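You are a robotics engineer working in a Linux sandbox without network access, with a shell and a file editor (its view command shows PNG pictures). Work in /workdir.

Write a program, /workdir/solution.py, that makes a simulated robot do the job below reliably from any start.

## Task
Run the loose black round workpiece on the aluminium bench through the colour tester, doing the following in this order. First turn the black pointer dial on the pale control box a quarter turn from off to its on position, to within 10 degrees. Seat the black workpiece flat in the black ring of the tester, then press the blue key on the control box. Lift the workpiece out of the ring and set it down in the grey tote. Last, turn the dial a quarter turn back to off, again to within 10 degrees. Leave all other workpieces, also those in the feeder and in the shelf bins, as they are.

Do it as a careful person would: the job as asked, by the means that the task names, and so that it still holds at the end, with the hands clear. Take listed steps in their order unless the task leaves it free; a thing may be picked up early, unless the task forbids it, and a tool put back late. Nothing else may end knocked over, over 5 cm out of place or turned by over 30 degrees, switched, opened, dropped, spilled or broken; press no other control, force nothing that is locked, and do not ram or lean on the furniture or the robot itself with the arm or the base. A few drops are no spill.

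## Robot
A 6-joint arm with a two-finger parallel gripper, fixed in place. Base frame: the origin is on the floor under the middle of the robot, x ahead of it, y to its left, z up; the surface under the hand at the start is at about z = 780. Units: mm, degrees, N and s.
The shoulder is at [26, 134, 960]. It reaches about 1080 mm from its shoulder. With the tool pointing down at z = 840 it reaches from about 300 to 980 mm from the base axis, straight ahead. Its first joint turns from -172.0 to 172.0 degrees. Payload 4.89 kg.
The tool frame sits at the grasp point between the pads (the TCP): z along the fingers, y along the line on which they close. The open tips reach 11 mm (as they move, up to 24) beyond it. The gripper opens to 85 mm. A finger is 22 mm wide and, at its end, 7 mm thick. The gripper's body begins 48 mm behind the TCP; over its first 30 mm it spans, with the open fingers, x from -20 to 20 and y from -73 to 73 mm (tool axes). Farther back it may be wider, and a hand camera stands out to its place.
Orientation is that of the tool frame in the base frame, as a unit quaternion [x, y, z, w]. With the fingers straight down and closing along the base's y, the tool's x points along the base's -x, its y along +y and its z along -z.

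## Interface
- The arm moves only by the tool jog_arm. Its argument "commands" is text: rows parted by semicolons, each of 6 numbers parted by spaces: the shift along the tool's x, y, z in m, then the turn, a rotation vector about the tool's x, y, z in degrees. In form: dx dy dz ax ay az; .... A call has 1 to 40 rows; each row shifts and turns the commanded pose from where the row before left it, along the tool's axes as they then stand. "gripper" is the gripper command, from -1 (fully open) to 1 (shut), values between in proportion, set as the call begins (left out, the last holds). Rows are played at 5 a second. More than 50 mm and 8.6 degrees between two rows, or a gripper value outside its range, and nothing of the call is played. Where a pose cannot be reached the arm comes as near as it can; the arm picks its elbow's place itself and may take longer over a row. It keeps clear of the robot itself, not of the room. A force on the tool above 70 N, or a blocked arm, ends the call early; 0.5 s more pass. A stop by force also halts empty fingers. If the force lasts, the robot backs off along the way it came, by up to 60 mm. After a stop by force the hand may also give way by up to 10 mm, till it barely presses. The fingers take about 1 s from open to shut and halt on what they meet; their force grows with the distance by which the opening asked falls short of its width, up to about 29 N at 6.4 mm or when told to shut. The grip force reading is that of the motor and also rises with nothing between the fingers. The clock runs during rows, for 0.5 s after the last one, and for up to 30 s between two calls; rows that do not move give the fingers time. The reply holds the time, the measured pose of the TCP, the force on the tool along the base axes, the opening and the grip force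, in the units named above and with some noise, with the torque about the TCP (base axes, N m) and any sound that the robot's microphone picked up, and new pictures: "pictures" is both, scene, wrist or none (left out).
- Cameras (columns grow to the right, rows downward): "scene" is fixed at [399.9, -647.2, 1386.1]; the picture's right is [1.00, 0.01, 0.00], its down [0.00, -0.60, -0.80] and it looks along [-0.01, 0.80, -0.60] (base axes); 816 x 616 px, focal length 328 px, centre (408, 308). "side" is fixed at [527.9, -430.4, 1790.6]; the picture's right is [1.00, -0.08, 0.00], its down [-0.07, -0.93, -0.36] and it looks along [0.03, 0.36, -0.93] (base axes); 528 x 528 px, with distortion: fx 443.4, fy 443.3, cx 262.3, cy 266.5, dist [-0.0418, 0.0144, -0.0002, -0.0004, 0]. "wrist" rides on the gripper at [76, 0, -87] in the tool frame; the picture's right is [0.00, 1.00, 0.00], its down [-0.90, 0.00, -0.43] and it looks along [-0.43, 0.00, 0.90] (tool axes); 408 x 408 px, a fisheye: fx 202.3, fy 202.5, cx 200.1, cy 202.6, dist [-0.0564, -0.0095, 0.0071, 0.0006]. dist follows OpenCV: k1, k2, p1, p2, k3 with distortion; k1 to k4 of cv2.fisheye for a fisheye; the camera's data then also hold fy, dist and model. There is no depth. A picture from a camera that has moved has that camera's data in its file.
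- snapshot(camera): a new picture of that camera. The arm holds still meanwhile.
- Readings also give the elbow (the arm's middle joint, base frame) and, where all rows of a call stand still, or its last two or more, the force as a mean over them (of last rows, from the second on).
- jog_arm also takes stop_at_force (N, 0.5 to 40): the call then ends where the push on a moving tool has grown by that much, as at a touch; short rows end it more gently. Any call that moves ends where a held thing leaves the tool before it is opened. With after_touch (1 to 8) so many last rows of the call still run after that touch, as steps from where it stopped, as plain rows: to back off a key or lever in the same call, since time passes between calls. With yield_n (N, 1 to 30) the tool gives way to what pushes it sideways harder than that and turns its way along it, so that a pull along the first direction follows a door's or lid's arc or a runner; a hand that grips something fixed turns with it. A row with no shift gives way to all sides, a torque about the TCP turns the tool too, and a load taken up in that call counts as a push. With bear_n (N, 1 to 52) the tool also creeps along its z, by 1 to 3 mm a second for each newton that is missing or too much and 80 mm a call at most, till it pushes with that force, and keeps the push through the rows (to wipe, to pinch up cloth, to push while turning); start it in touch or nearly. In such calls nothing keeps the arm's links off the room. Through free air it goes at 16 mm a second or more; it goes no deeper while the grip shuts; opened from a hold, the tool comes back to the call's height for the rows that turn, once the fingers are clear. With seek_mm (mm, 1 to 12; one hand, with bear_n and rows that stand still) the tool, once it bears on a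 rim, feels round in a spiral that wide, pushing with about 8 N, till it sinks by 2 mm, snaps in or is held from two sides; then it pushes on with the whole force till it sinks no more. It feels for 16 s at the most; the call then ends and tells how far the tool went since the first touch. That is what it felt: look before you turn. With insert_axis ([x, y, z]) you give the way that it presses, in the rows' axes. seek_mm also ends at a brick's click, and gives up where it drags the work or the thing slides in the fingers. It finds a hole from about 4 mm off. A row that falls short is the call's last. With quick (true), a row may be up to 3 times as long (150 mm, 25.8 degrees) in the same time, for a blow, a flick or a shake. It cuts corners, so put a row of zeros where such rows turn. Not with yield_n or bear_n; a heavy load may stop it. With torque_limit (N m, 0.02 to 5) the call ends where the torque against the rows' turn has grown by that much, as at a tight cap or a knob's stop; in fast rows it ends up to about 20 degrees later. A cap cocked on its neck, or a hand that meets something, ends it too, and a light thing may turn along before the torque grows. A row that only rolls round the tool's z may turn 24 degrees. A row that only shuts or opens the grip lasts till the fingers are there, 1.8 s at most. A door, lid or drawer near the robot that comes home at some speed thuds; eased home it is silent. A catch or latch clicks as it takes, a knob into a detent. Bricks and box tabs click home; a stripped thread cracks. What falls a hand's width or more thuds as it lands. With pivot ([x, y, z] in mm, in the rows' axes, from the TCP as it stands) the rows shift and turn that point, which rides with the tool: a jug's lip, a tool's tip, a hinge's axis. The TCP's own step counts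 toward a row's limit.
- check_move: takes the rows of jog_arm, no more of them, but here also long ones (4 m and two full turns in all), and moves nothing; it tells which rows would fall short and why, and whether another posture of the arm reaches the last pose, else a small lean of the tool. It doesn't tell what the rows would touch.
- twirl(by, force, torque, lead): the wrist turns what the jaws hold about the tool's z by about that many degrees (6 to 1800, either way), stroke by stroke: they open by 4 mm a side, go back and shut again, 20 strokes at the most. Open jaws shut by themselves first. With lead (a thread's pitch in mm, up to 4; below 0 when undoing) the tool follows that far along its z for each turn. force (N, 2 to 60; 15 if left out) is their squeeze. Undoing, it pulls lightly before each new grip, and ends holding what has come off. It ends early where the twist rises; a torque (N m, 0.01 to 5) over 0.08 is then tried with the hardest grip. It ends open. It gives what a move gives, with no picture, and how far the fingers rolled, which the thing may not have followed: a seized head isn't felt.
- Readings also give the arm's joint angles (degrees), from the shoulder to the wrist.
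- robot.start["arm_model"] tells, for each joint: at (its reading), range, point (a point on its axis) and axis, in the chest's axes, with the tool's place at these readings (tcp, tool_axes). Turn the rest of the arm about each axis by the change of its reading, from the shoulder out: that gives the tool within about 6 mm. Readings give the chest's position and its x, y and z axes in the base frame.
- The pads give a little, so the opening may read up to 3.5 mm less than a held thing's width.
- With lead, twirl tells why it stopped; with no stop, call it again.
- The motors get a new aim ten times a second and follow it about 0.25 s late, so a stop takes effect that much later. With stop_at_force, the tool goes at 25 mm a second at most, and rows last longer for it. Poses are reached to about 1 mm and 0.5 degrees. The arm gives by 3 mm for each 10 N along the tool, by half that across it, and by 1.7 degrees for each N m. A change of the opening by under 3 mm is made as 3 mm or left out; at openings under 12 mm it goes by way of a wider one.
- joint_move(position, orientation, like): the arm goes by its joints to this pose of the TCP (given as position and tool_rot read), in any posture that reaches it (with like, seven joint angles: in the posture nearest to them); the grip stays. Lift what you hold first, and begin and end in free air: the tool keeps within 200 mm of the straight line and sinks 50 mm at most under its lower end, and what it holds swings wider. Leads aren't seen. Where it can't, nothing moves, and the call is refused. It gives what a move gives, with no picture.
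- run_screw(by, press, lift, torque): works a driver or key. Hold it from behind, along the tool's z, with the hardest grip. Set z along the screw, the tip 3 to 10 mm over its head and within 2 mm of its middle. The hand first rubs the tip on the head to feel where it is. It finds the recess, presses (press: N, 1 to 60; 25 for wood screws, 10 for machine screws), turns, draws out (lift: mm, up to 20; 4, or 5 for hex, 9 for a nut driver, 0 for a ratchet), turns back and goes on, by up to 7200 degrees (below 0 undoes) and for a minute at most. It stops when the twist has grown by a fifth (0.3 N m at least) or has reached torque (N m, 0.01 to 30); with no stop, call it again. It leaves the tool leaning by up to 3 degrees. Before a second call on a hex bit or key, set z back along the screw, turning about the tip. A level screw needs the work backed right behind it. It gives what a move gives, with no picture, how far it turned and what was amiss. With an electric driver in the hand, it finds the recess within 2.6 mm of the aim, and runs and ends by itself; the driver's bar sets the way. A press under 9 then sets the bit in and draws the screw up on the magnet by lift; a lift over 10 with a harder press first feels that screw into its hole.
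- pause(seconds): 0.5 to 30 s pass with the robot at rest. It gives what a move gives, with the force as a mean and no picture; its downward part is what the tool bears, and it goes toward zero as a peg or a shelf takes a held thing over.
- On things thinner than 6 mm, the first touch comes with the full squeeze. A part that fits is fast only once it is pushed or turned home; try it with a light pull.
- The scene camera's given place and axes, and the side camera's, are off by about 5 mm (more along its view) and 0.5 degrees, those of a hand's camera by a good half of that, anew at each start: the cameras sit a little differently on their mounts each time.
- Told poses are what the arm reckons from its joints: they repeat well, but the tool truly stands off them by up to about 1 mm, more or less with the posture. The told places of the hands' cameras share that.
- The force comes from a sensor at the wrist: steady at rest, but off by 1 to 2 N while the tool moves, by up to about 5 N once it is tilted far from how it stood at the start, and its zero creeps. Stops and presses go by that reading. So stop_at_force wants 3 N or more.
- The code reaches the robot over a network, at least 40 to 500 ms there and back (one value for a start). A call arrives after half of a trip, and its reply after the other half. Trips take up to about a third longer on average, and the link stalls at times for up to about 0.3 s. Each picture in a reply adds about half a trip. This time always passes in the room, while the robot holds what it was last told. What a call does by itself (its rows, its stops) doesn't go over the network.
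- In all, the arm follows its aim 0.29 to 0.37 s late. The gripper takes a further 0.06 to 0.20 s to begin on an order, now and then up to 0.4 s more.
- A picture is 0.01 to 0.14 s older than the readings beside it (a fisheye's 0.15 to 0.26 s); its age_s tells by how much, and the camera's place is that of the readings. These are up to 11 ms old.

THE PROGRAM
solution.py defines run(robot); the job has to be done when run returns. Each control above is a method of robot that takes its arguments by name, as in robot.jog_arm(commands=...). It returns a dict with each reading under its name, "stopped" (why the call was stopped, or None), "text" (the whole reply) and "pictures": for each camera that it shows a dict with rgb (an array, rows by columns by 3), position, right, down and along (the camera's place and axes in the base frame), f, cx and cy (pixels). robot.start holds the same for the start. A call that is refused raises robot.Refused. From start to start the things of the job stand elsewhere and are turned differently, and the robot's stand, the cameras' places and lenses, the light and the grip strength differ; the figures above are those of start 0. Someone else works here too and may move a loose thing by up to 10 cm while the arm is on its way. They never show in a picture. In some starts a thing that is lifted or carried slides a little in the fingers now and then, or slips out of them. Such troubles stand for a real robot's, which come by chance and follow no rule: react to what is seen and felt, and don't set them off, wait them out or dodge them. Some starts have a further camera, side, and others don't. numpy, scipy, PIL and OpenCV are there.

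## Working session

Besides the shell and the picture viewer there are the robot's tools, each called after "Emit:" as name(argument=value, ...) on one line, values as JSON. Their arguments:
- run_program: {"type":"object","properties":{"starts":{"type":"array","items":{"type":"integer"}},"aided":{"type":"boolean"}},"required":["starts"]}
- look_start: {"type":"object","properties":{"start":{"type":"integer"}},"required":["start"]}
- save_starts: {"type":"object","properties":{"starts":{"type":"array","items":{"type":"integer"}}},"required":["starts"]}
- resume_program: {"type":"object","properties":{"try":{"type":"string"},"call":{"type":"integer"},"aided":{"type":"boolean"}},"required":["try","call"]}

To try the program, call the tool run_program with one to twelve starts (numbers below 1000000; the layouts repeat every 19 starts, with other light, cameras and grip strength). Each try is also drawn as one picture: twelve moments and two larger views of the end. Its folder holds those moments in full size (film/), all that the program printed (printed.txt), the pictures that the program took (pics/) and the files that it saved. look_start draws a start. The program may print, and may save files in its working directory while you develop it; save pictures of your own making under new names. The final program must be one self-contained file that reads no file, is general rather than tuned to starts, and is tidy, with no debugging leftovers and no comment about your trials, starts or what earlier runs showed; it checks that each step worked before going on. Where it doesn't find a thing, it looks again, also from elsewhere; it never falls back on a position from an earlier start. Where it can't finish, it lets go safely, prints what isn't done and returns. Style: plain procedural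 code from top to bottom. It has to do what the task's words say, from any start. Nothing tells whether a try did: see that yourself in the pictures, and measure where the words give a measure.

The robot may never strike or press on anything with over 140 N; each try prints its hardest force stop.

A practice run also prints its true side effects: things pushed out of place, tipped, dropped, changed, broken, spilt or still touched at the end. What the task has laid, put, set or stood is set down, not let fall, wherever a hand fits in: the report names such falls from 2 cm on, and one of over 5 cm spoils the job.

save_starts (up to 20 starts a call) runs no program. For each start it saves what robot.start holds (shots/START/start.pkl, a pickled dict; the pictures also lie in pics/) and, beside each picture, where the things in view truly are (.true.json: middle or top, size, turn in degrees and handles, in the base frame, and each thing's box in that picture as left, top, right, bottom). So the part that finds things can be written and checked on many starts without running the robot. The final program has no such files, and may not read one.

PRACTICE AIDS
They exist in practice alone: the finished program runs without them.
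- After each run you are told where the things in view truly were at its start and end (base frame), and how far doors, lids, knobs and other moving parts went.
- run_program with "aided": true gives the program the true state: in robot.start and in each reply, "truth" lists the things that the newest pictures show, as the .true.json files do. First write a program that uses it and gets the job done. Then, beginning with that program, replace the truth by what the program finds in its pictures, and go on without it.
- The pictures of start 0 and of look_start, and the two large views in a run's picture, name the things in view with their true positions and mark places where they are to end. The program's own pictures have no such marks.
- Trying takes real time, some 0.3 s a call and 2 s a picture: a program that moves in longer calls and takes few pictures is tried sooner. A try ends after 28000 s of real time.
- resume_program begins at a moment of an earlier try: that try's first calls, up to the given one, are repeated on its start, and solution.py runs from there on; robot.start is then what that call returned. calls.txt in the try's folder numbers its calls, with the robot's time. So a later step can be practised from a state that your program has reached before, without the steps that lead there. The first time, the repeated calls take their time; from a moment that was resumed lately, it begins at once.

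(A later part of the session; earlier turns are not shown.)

View /workdir/v/sc0.png

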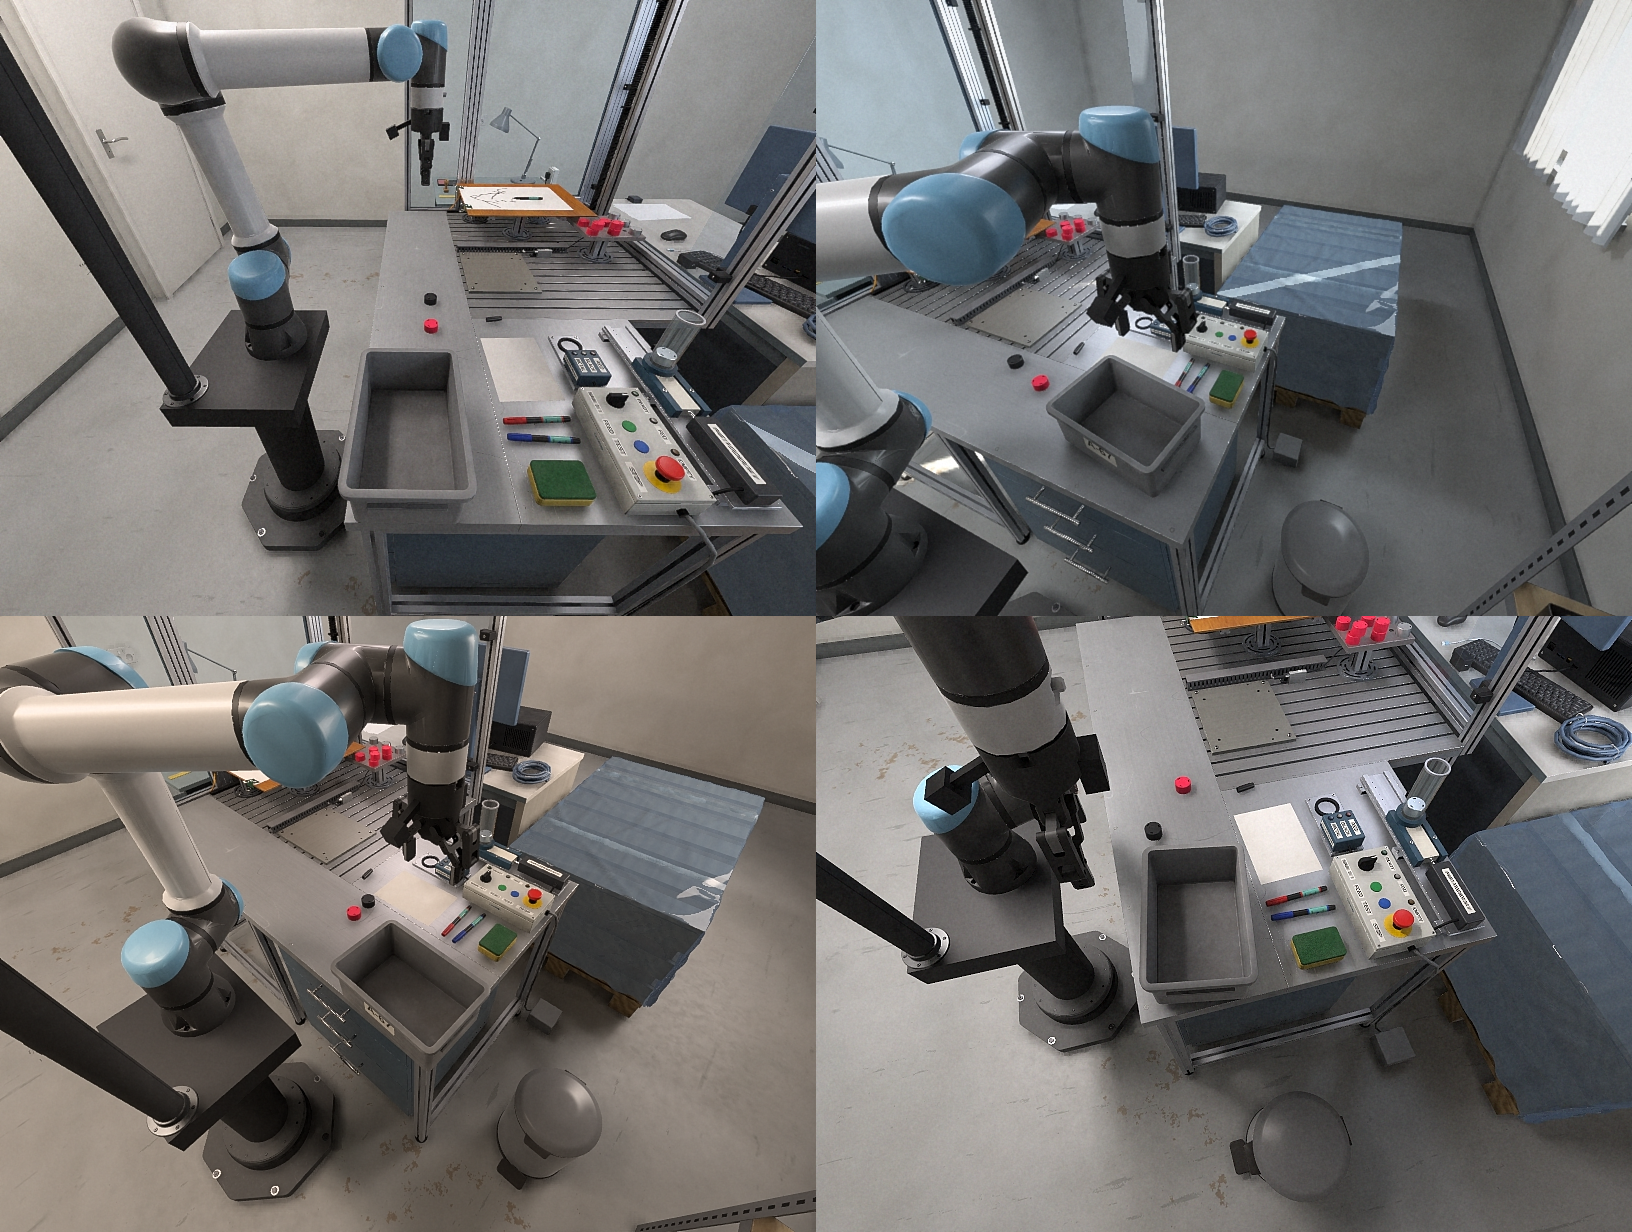

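View /workdir/v/sc1.png

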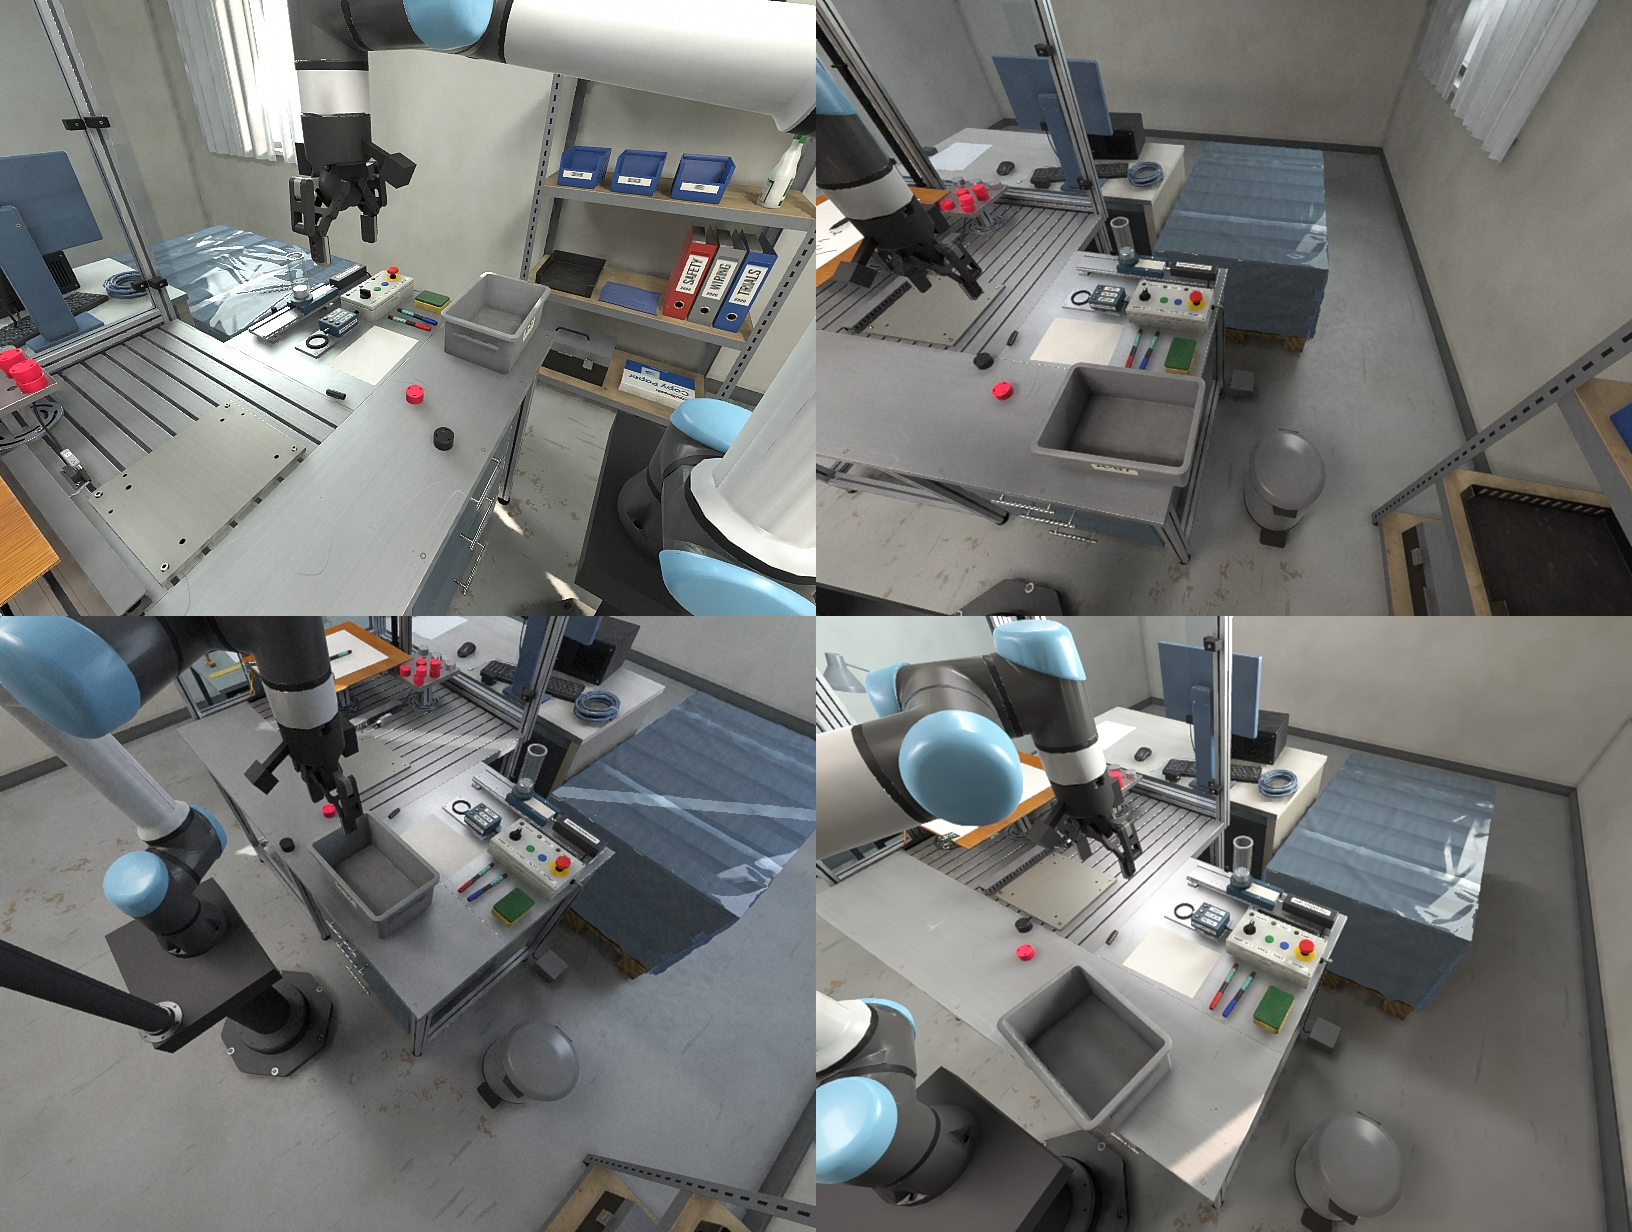

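View /workdir/v/sc2.png

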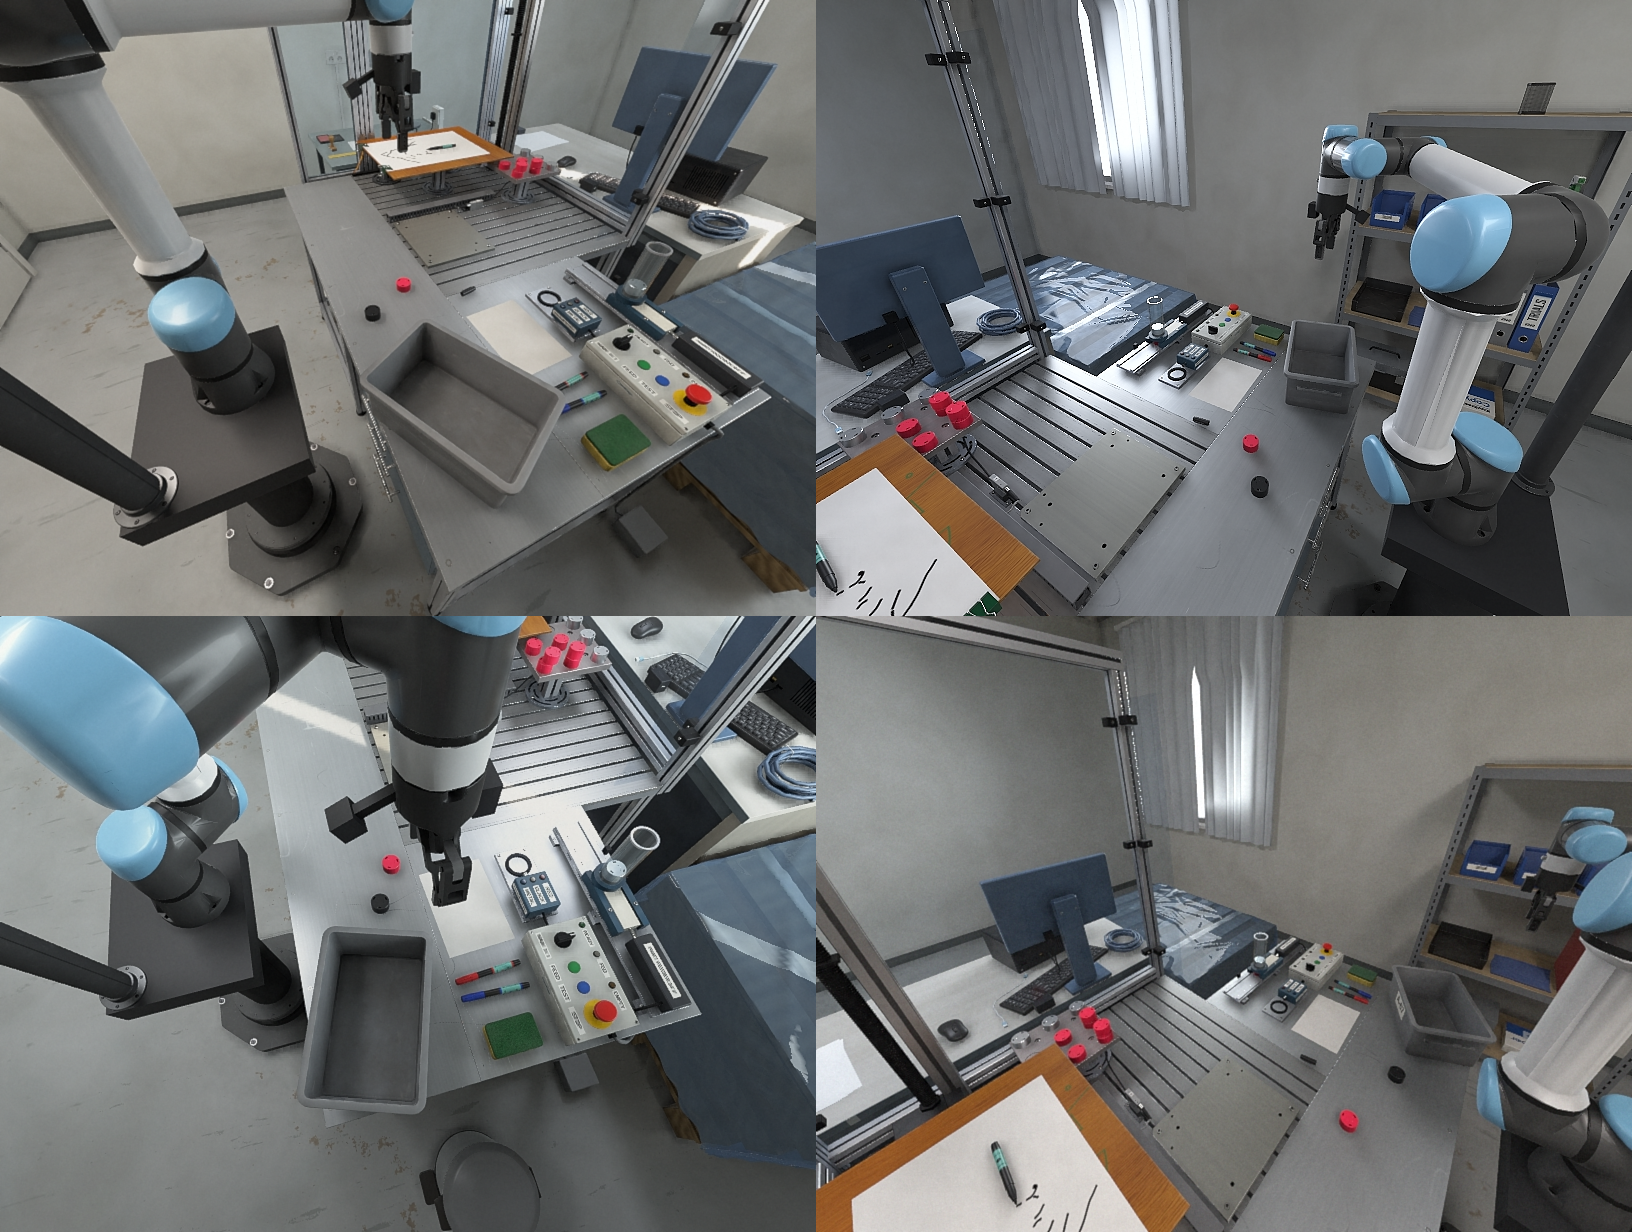

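View /workdir/v/sc3.png

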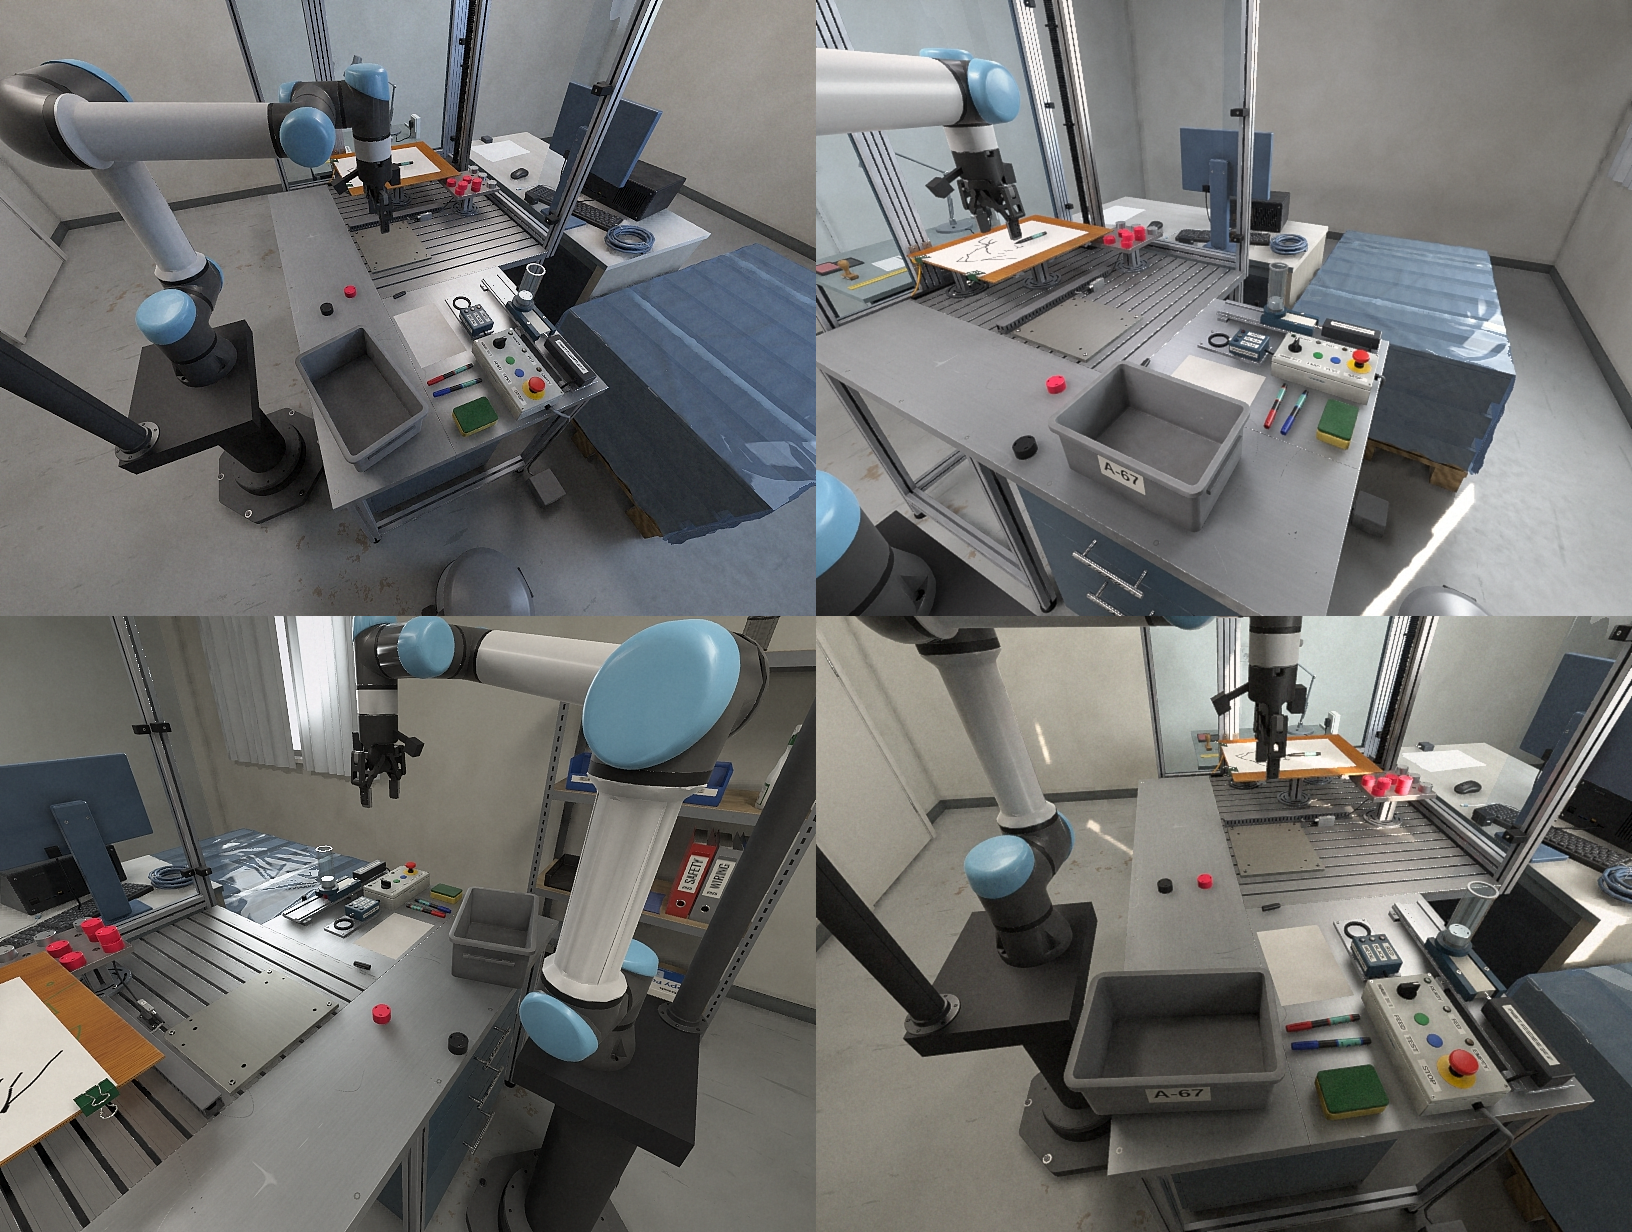

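View /workdir/v/sc4.png

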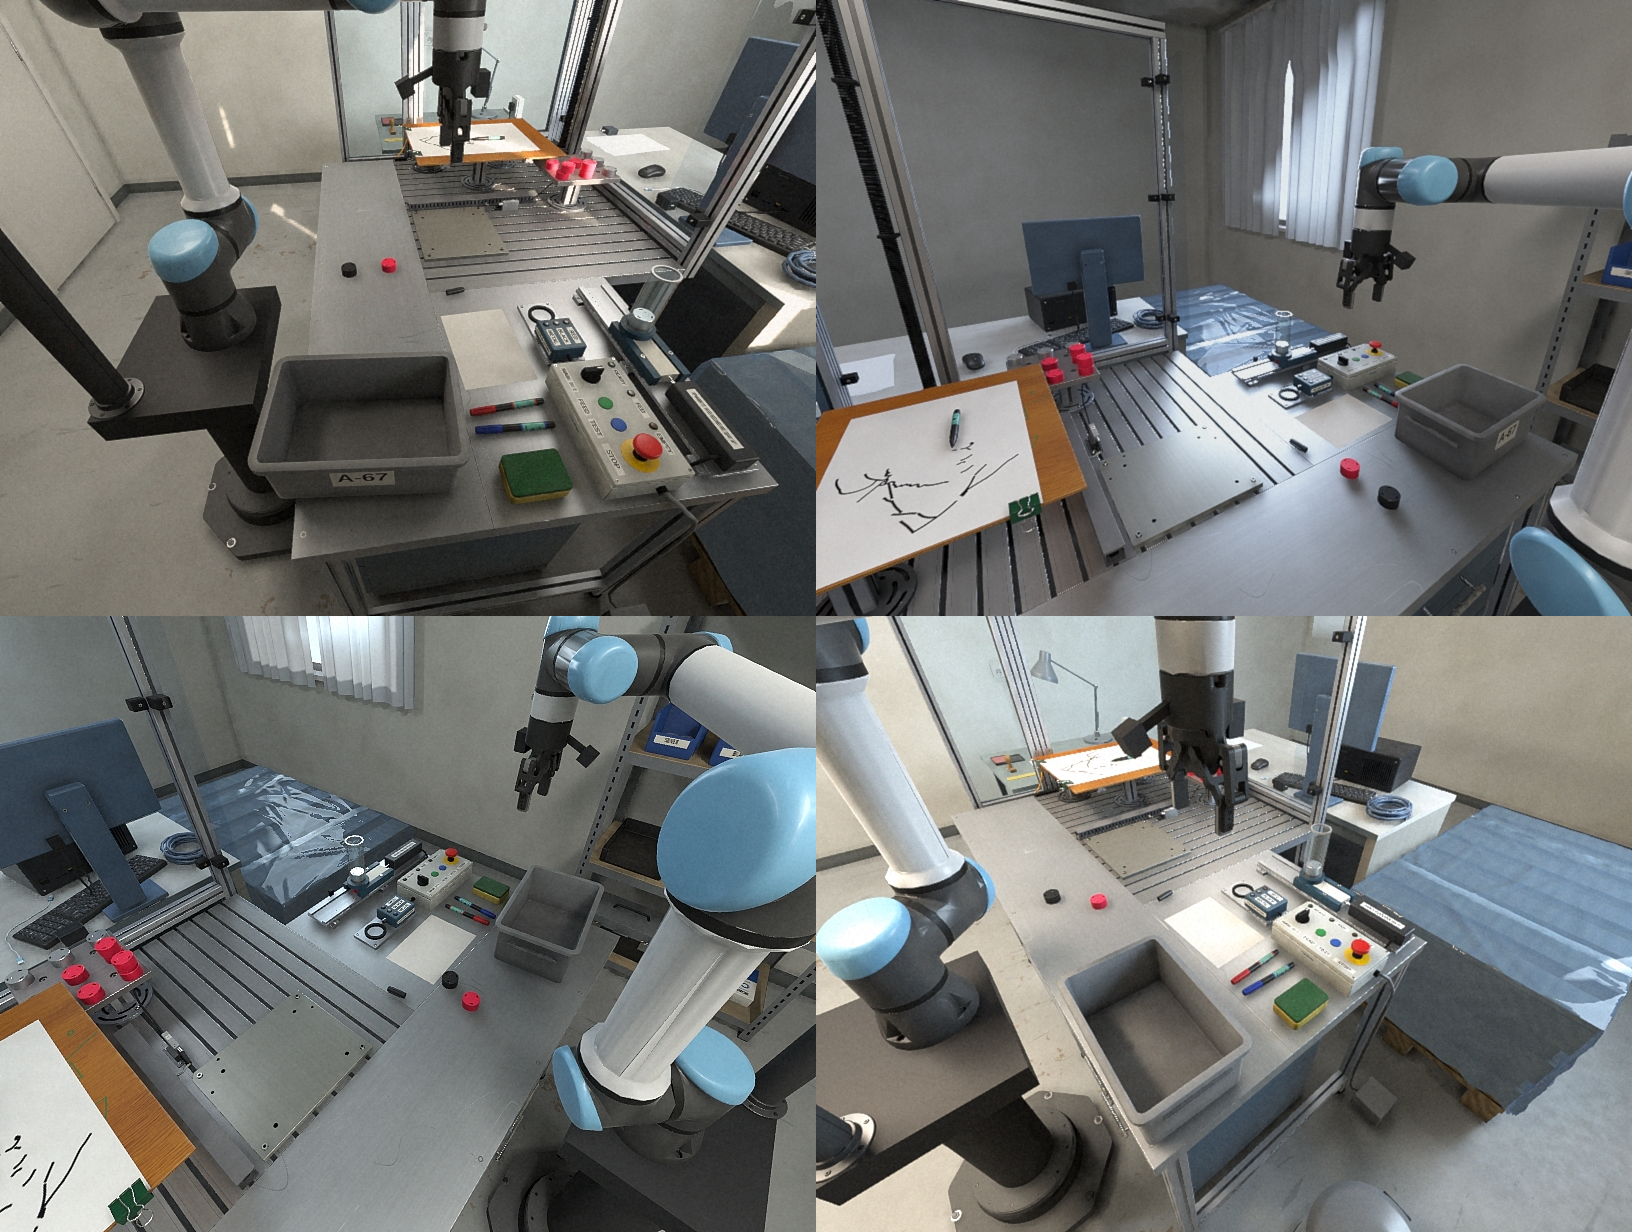

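```bash
cd /workdir; python3 -c "
import pickle,cv2,numpy as np
S=[pickle.load(open(f'shots/{i}/start.pkl','rb')) for i in range(19)]
ims=[s['pictures']['wrist']['rgb'] for s in S[:12]]
print([i.shape for i in ims])
cv2.imwrite('v/w.png',np.vstack([np.hstack(ims[k*4:k*4+4]) for k in range(3)])[...,::-1])
ims=[s['pictures']['side']['rgb'] for s in S[1:7]]
cv2.imwrite('v/sd.png',np.vstack([np.hstack(ims[k*3:k*3+3]) for k in range(2)])[...,::-1])
from scipy.spatial.transform import Rotation as R
for s in S:
    w=s['pictures']['wrist'];Rt=R.from_quat(s['tool_rot']).as_matrix()
    print(np.round(Rt.T@(w['position']-s['position']),1),np.round(Rt.T@w['along'],3),w['f'],w['cx'],w['cy'],w['dist'], s['pictures']['side']['position'],s['joint angles'])
"
```

```text
[(408, 408, 3), (408, 408, 3), (408, 408, 3), (408, 408, 3), (408, 408, 3), (408, 408, 3), (408, 408, 3), (408, 408, 3), (408, 408, 3), (408, 408, 3), (408, 408, 3), (408, 408, 3)]
[ 75.5  -0.6 -85.9] [-0.429  0.001  0.903] 202.3 200.1 202.6 [-0.0564 -0.0095  0.0071  0.0006] [ 527.9 -430.4 1790.6] [14.4, -8.4, 0.0, 96.3, 88.0, 90.0, 14.4]
[ 77.1  -0.5 -85.5] [-0.43   0.001  0.903] 202.3 200.1 202.6 [-0.0564 -0.0095  0.0071  0.0006] [ 6.3340e+02 -1.7000e+00  1.8621e+03] [-63.7, 1.6, 0.0, 82.2, 83.7, 90.0, -63.7]
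[ 76.6   0.8 -85.5] [-0.432 -0.     0.902] 202.3 200.1 202.6 [-0.0564 -0.0095  0.0071  0.0006] [ 644.5 -181.7 1864.6] [-61.1, 1.3, 0.0, 82.9, 84.1, 90.0, -61.1]
[ 75.1  -0.2 -85.3] [-0.43   0.     0.903] 202.3 200.1 202.6 [-0.0564 -0.0095  0.0071  0.0006] [ 690.3   14.9 1827.2] [-70.7, -12.8, 0.0, 94.8, 82.0, 90.0, -70.7]
[ 75.8   0.  -85.6] [-0.43   0.001  0.903] 202.3 200.1 202.6 [-0.0564 -0.0095  0.0071  0.0006] [ 509.5  -86.2 1852.1] [2.9, -0.2, 0.0, 80.3, 80.1, 90.0, 2.9]
[ 75.4   0.1 -85.3] [-0.43  -0.002  0.903] 202.3 200.1 202.6 [-0.0564 -0.0095  0.0071  0.0006] [ 953.5 -509.3 2096.6] [-32.7, -0.2, 0.0, 88.6, 88.4, 90.0, -32.7]
[ 76.5   0.5 -85.8] [-0.43   0.     0.903] 202.3 200.1 202.6 [-0.0564 -0.0095  0.0071  0.0006] [ 487.8 -136.  1891.6] [-56.2, -13.3, 0.0, 98.1, 84.8, 90.0, -56.2]
[ 77.   -0.9 -85.4] [-0.431  0.001  0.902] 202.3 200.1 202.6 [-0.0564 -0.0095  0.0071  0.0006] [ 812.1  103.8 1861.6] [-30.1, -4.3, 0.0, 89.2, 84.9, 90.0, -30.1]
[ 76.2   0.9 -85.2] [-0.432 -0.     0.902] 202.3 200.1 202.6 [-0.0564 -0.0095  0.0071  0.0006] [ 374.2 -284.9 1858. ] [9.6, -1.9, 0.0, 91.2, 89.3, 90.0, 9.6]
[ 76.    1.  -85.9] [-0.431  0.     0.902] 202.3 200.1 202.6 [-0.0564 -0.0095  0.0071  0.0006] [ 395.2  189.7 1797.7] [-50.7, 0.6, 0.0, 81.6, 82.2, 90.0, -50.7]
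[ 77.   -0.2 -85. ] [-0.431  0.     0.902] 202.3 200.1 202.6 [-0.0564 -0.0095  0.0071  0.0006] [ 571.9 -366.4 2196.9] [-47.9, 0.9, 0.0, 84.5, 85.4, 90.0, -47.9]
[ 76.8  -0.4 -85.5] [-0.43  -0.001  0.903] 202.3 200.1 202.6 [-0.0564 -0.0095  0.0071  0.0006] [ 594.5 -213.1 1860.3] [-84.0, 0.7, 0.0, 90.7, 91.4, 90.0, -84.0]
[ 76.7  -1.1 -85.2] [-0.431  0.001  0.902] 202.3 200.1 202.6 [-0.0564 -0.0095  0.0071  0.0006] [ 728.6 -514.2 2125.9] [-14.2, 2.1, 0.0, 90.1, 92.2, 90.0, -14.2]
[ 76.8  -0.4 -85.7] [-0.43   0.     0.903] 202.3 200.1 202.6 [-0.0564 -0.0095  0.0071  0.0006] [ 581.8 -188.8 1918. ] [10.9, 1.1, 0.0, 89.8, 91.0, 90.0, 10.9]
[ 76.6  -0.5 -85.1] [-0.432 -0.001  0.902] 202.3 200.1 202.6 [-0.0564 -0.0095  0.0071  0.0006] [ 719.8 -279.1 1836.5] [-14.7, -0.6, 0.0, 81.4, 80.8, 89.9, -14.6]
[ 77.1   0.2 -85.8] [-0.43  -0.001  0.903] 202.3 200.1 202.6 [-0.0564 -0.0095  0.0071  0.0006] [ 308.9  -98.9 1904.3] [-12.2, -1.4, 0.0, 91.2, 89.9, 89.7, -12.3]
[ 77.3  -0.1 -85.2] [-0.429  0.001  0.904] 202.3 200.1 202.6 [-0.0564 -0.0095  0.0071  0.0006] [ 570.1   38.9 1824.3] [-17.0, 0.0, 0.0, 91.6, 91.7, 90.0, -17.0]
[ 75.8   0.8 -85.5] [-0.428  0.001  0.904] 202.3 200.1 202.6 [-0.0564 -0.0095  0.0071  0.0006] [ 613.2  -62.4 1820.4] [-45.9, -0.1, 0.0, 84.1, 84.0, 90.0, -45.9]
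[ 76.3  -0.5 -85.4] [-0.431  0.     0.902] 202.3 200.1 202.6 [-0.0564 -0.0095  0.0071  0.0006] [ 658.5  193.9 2198.6] [-49.9, 0.3, 0.0, 83.2, 83.5, 90.0, -49.9]
```

View /workdir/v/w.png

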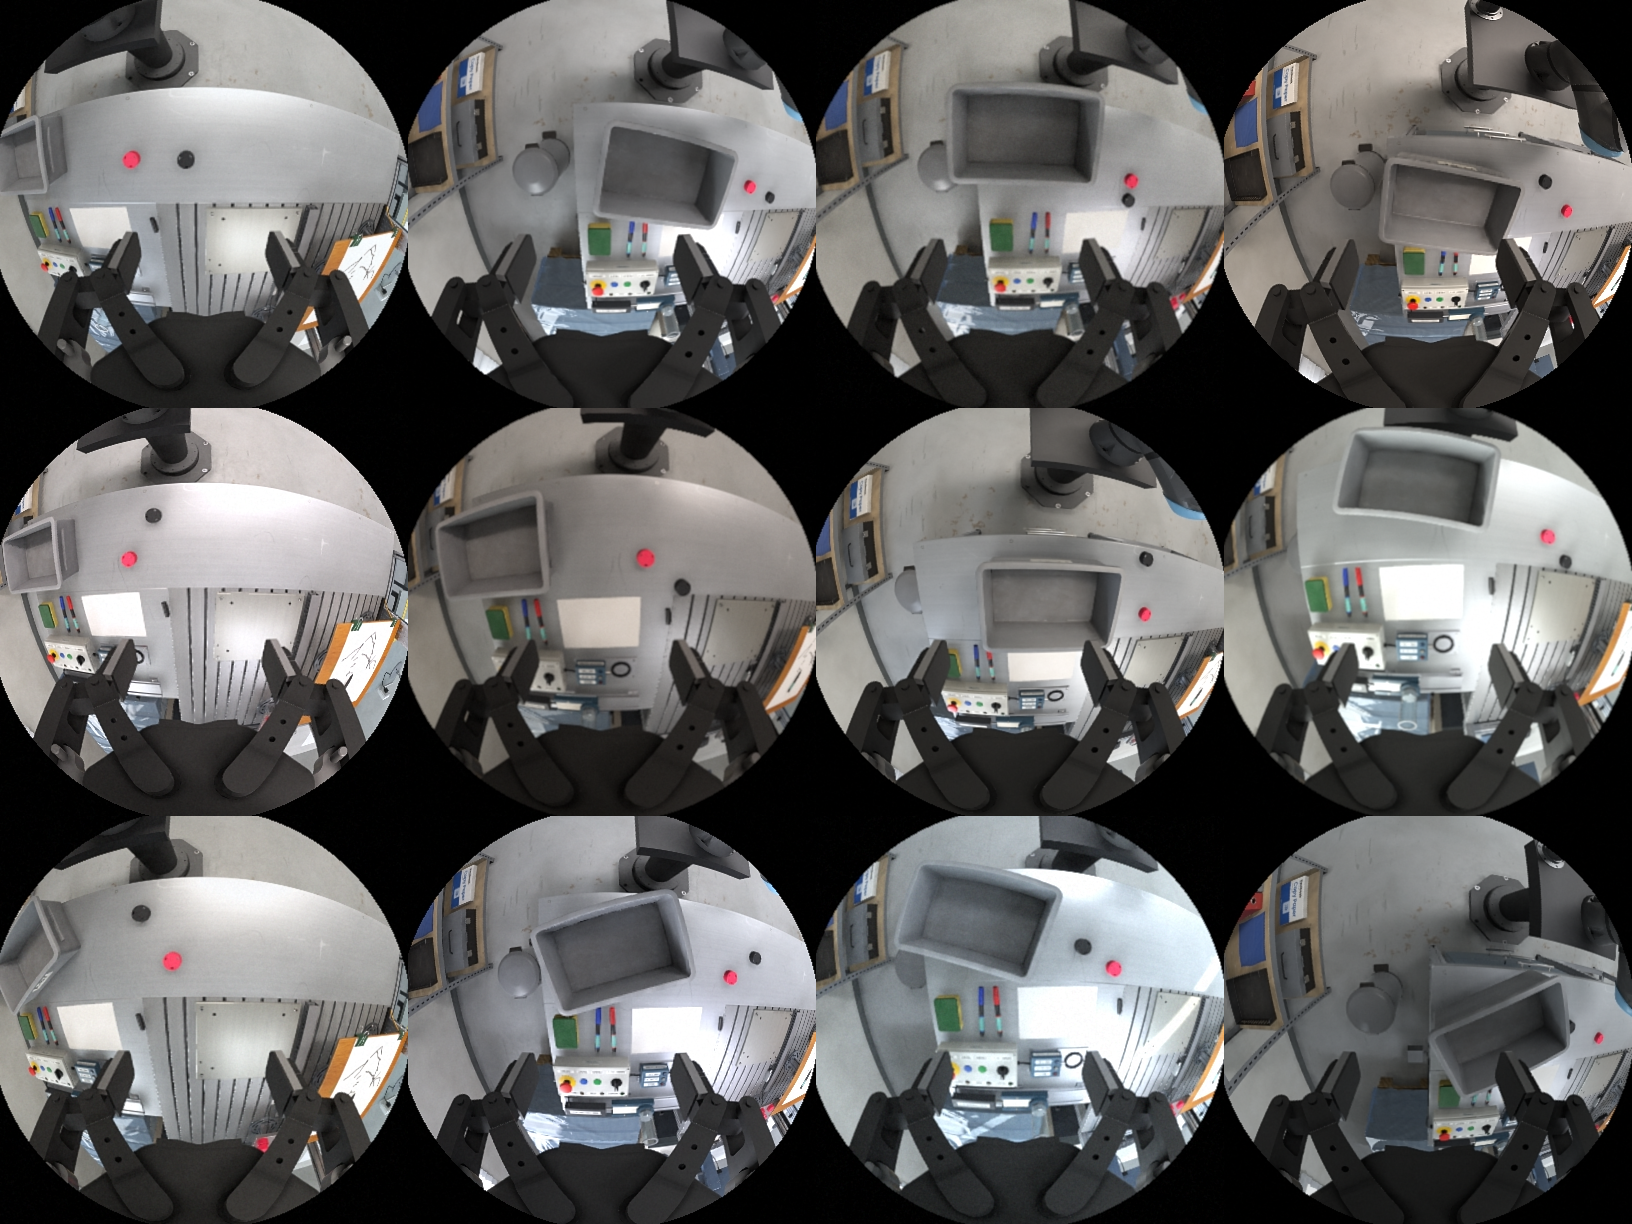

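View /workdir/v/sd.png

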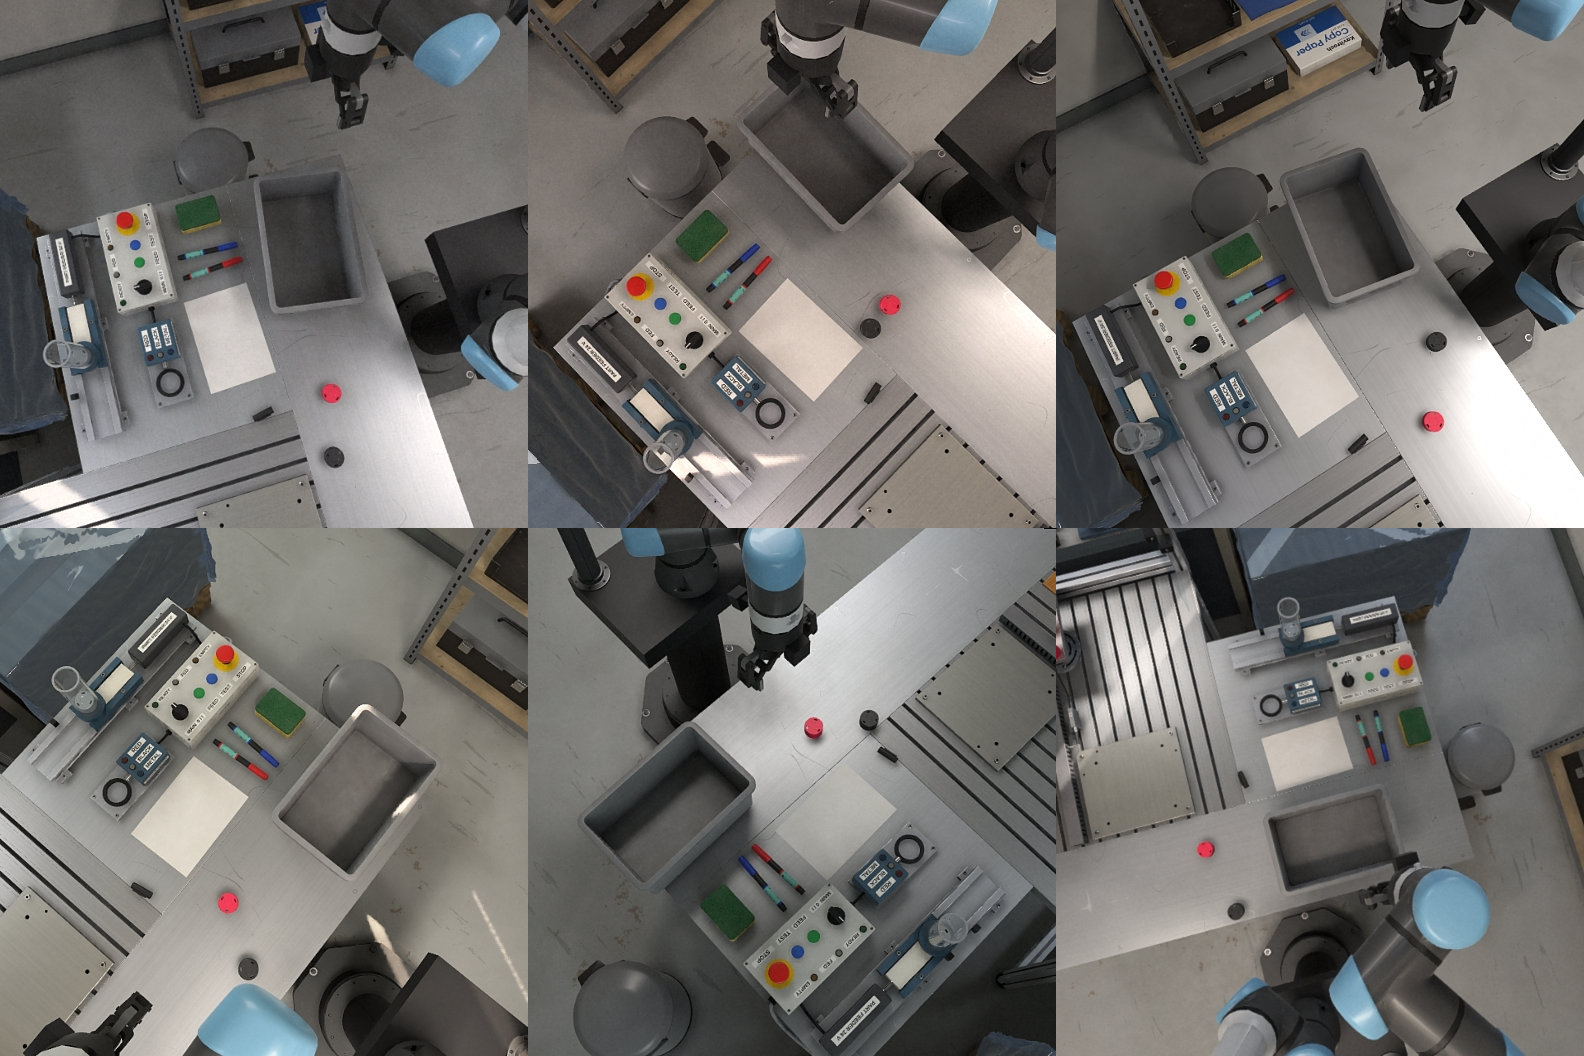

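```bash
cd /workdir; mkdir -p dev; cat > dev/base.py <<'E'
import pickle
import numpy as np, cv2
from scipy.spatial.transform import Rotation

def down(yaw):
    return Rotation.from_euler('z', yaw, degrees=True).as_matrix() @ np.diag([-1., 1., -1.])

def pose(r):
    return np.array(r['position'], float), Rotation.from_quat(r['tool_rot']).as_matrix()

def rows_to(p0, R0, p1, R1, step=45., turn=8.):
    rv = Rotation.from_matrix(R0.T @ R1).as_rotvec()
    n = int(max(1, np.ceil(np.linalg.norm(p1 - p0) / step), np.ceil(np.degrees(np.linalg.norm(rv)) / turn)))
    rows = []
    for i in range(n):
        Ri = R0 @ Rotation.from_rotvec(rv * i / n).as_matrix()
        rows.append(np.r_[Ri.T @ (p1 - p0) / n / 1000, np.degrees(rv) / n])
    return rows

def text(rows):
    return '; '.join(' '.join('%.6f' % v for v in r) for r in rows)

class Dev:
    def __init__(s, robot):
        s.robot = robot; s.r = robot.start; s.log = []; s.truth = {}
        s.note(s.r)
    def note(s, r):
        for t in r.get('truth', []) or []:
            s.truth.setdefault(t['name'], t)
    def go(s, p, yaw, step=45., R=None, tail=1, **kw):
        p0, R0 = pose(s.r)
        rows = rows_to(p0, R0, np.array(p, float), down(yaw) if R is None else R, step) + [np.zeros(6)] * tail
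        s.r = s.robot.jog_arm(commands=text(rows), **kw)
        s.show(np.round(p, 1), yaw)
        return s.r
    def show(s, *a):
        r = s.r
        print(*a, '->', r['position'], np.round(Rotation.from_matrix(pose(r)[1] @ down(0).T).as_euler('zyx', degrees=True), 2), 'F', r['ft_force'], 'M', r['moment'], 'w', r['grip_width'], r['grip_force'], 't', r['clock'], r['stopped'], r.get('sound', ''))
    def snap(s, tag, cam='wrist'):
        r = s.robot.snapshot(camera=cam)
        s.log.append((tag, r)); s.note(r)
        return r
    def save(s):
        pickle.dump(s.log, open('log.pkl', 'wb'))
E
cat > dev/e1.py <<'E'
def run(robot):
    d = Dev(robot)
    print(robot.start['truth'])
    T = d.truth
    dial = np.array(T['main switch']['centre']); ring = np.array(T['tester nest']['top']); key = np.array(T['TEST key']['centre'])
    wp = np.array(T['round workpiece']['centre']); tote = np.array(T['crate']['top'])
    d.go([700, -150, 1100], 0); r = d.snap('over'); print(r.keys()); print(r['text'])
    for z in (1000, 940, 900):
        d.go([dial[0], dial[1], z], 0); d.snap(f'dial{z}')
    d.go([dial[0]+40, dial[1], 900], 0); d.snap('dial900b')
    d.go([dial[0]-70, dial[1], 880], 0); d.snap('dial880c')
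    d.go([dial[0], dial[1], 960], 0)
    d.go([key[0], key[1], 920], 0); d.snap('key')
    d.go([key[0], key[1], 960], 0)
    d.go([ring[0], ring[1], 960], 0); d.snap('ring960')
    d.go([ring[0], ring[1], 880], 0); d.snap('ring880')
    d.go([ring[0]-90, ring[1], 840], 0); d.snap('ringside')
    d.go([ring[0]-90, ring[1], 1000], 0)
    d.go([ring[0], ring[1], 1000], -90); d.snap('ring1000y');d.snap('s','scene')
    d.go([wp[0], wp[1], 1000], 0)
    d.go([wp[0], wp[1], 900], 0); d.snap('wp900')
    d.go([wp[0], wp[1], 840], 0); d.snap('wp840')
    d.go([wp[0], wp[1], 1100], 0)
    d.go([tote[0]+50, tote[1], 1050], 0); d.snap('tote')
    for g in (0.,0.5,1.):
        d.go([tote[0]+50, tote[1], 1050], 0, gripper=g, tail=6); d.snap(f'g{g}')
    d.save()
E
cat dev/base.py dev/e1.py > solution.py
```

```text
(no output)
```

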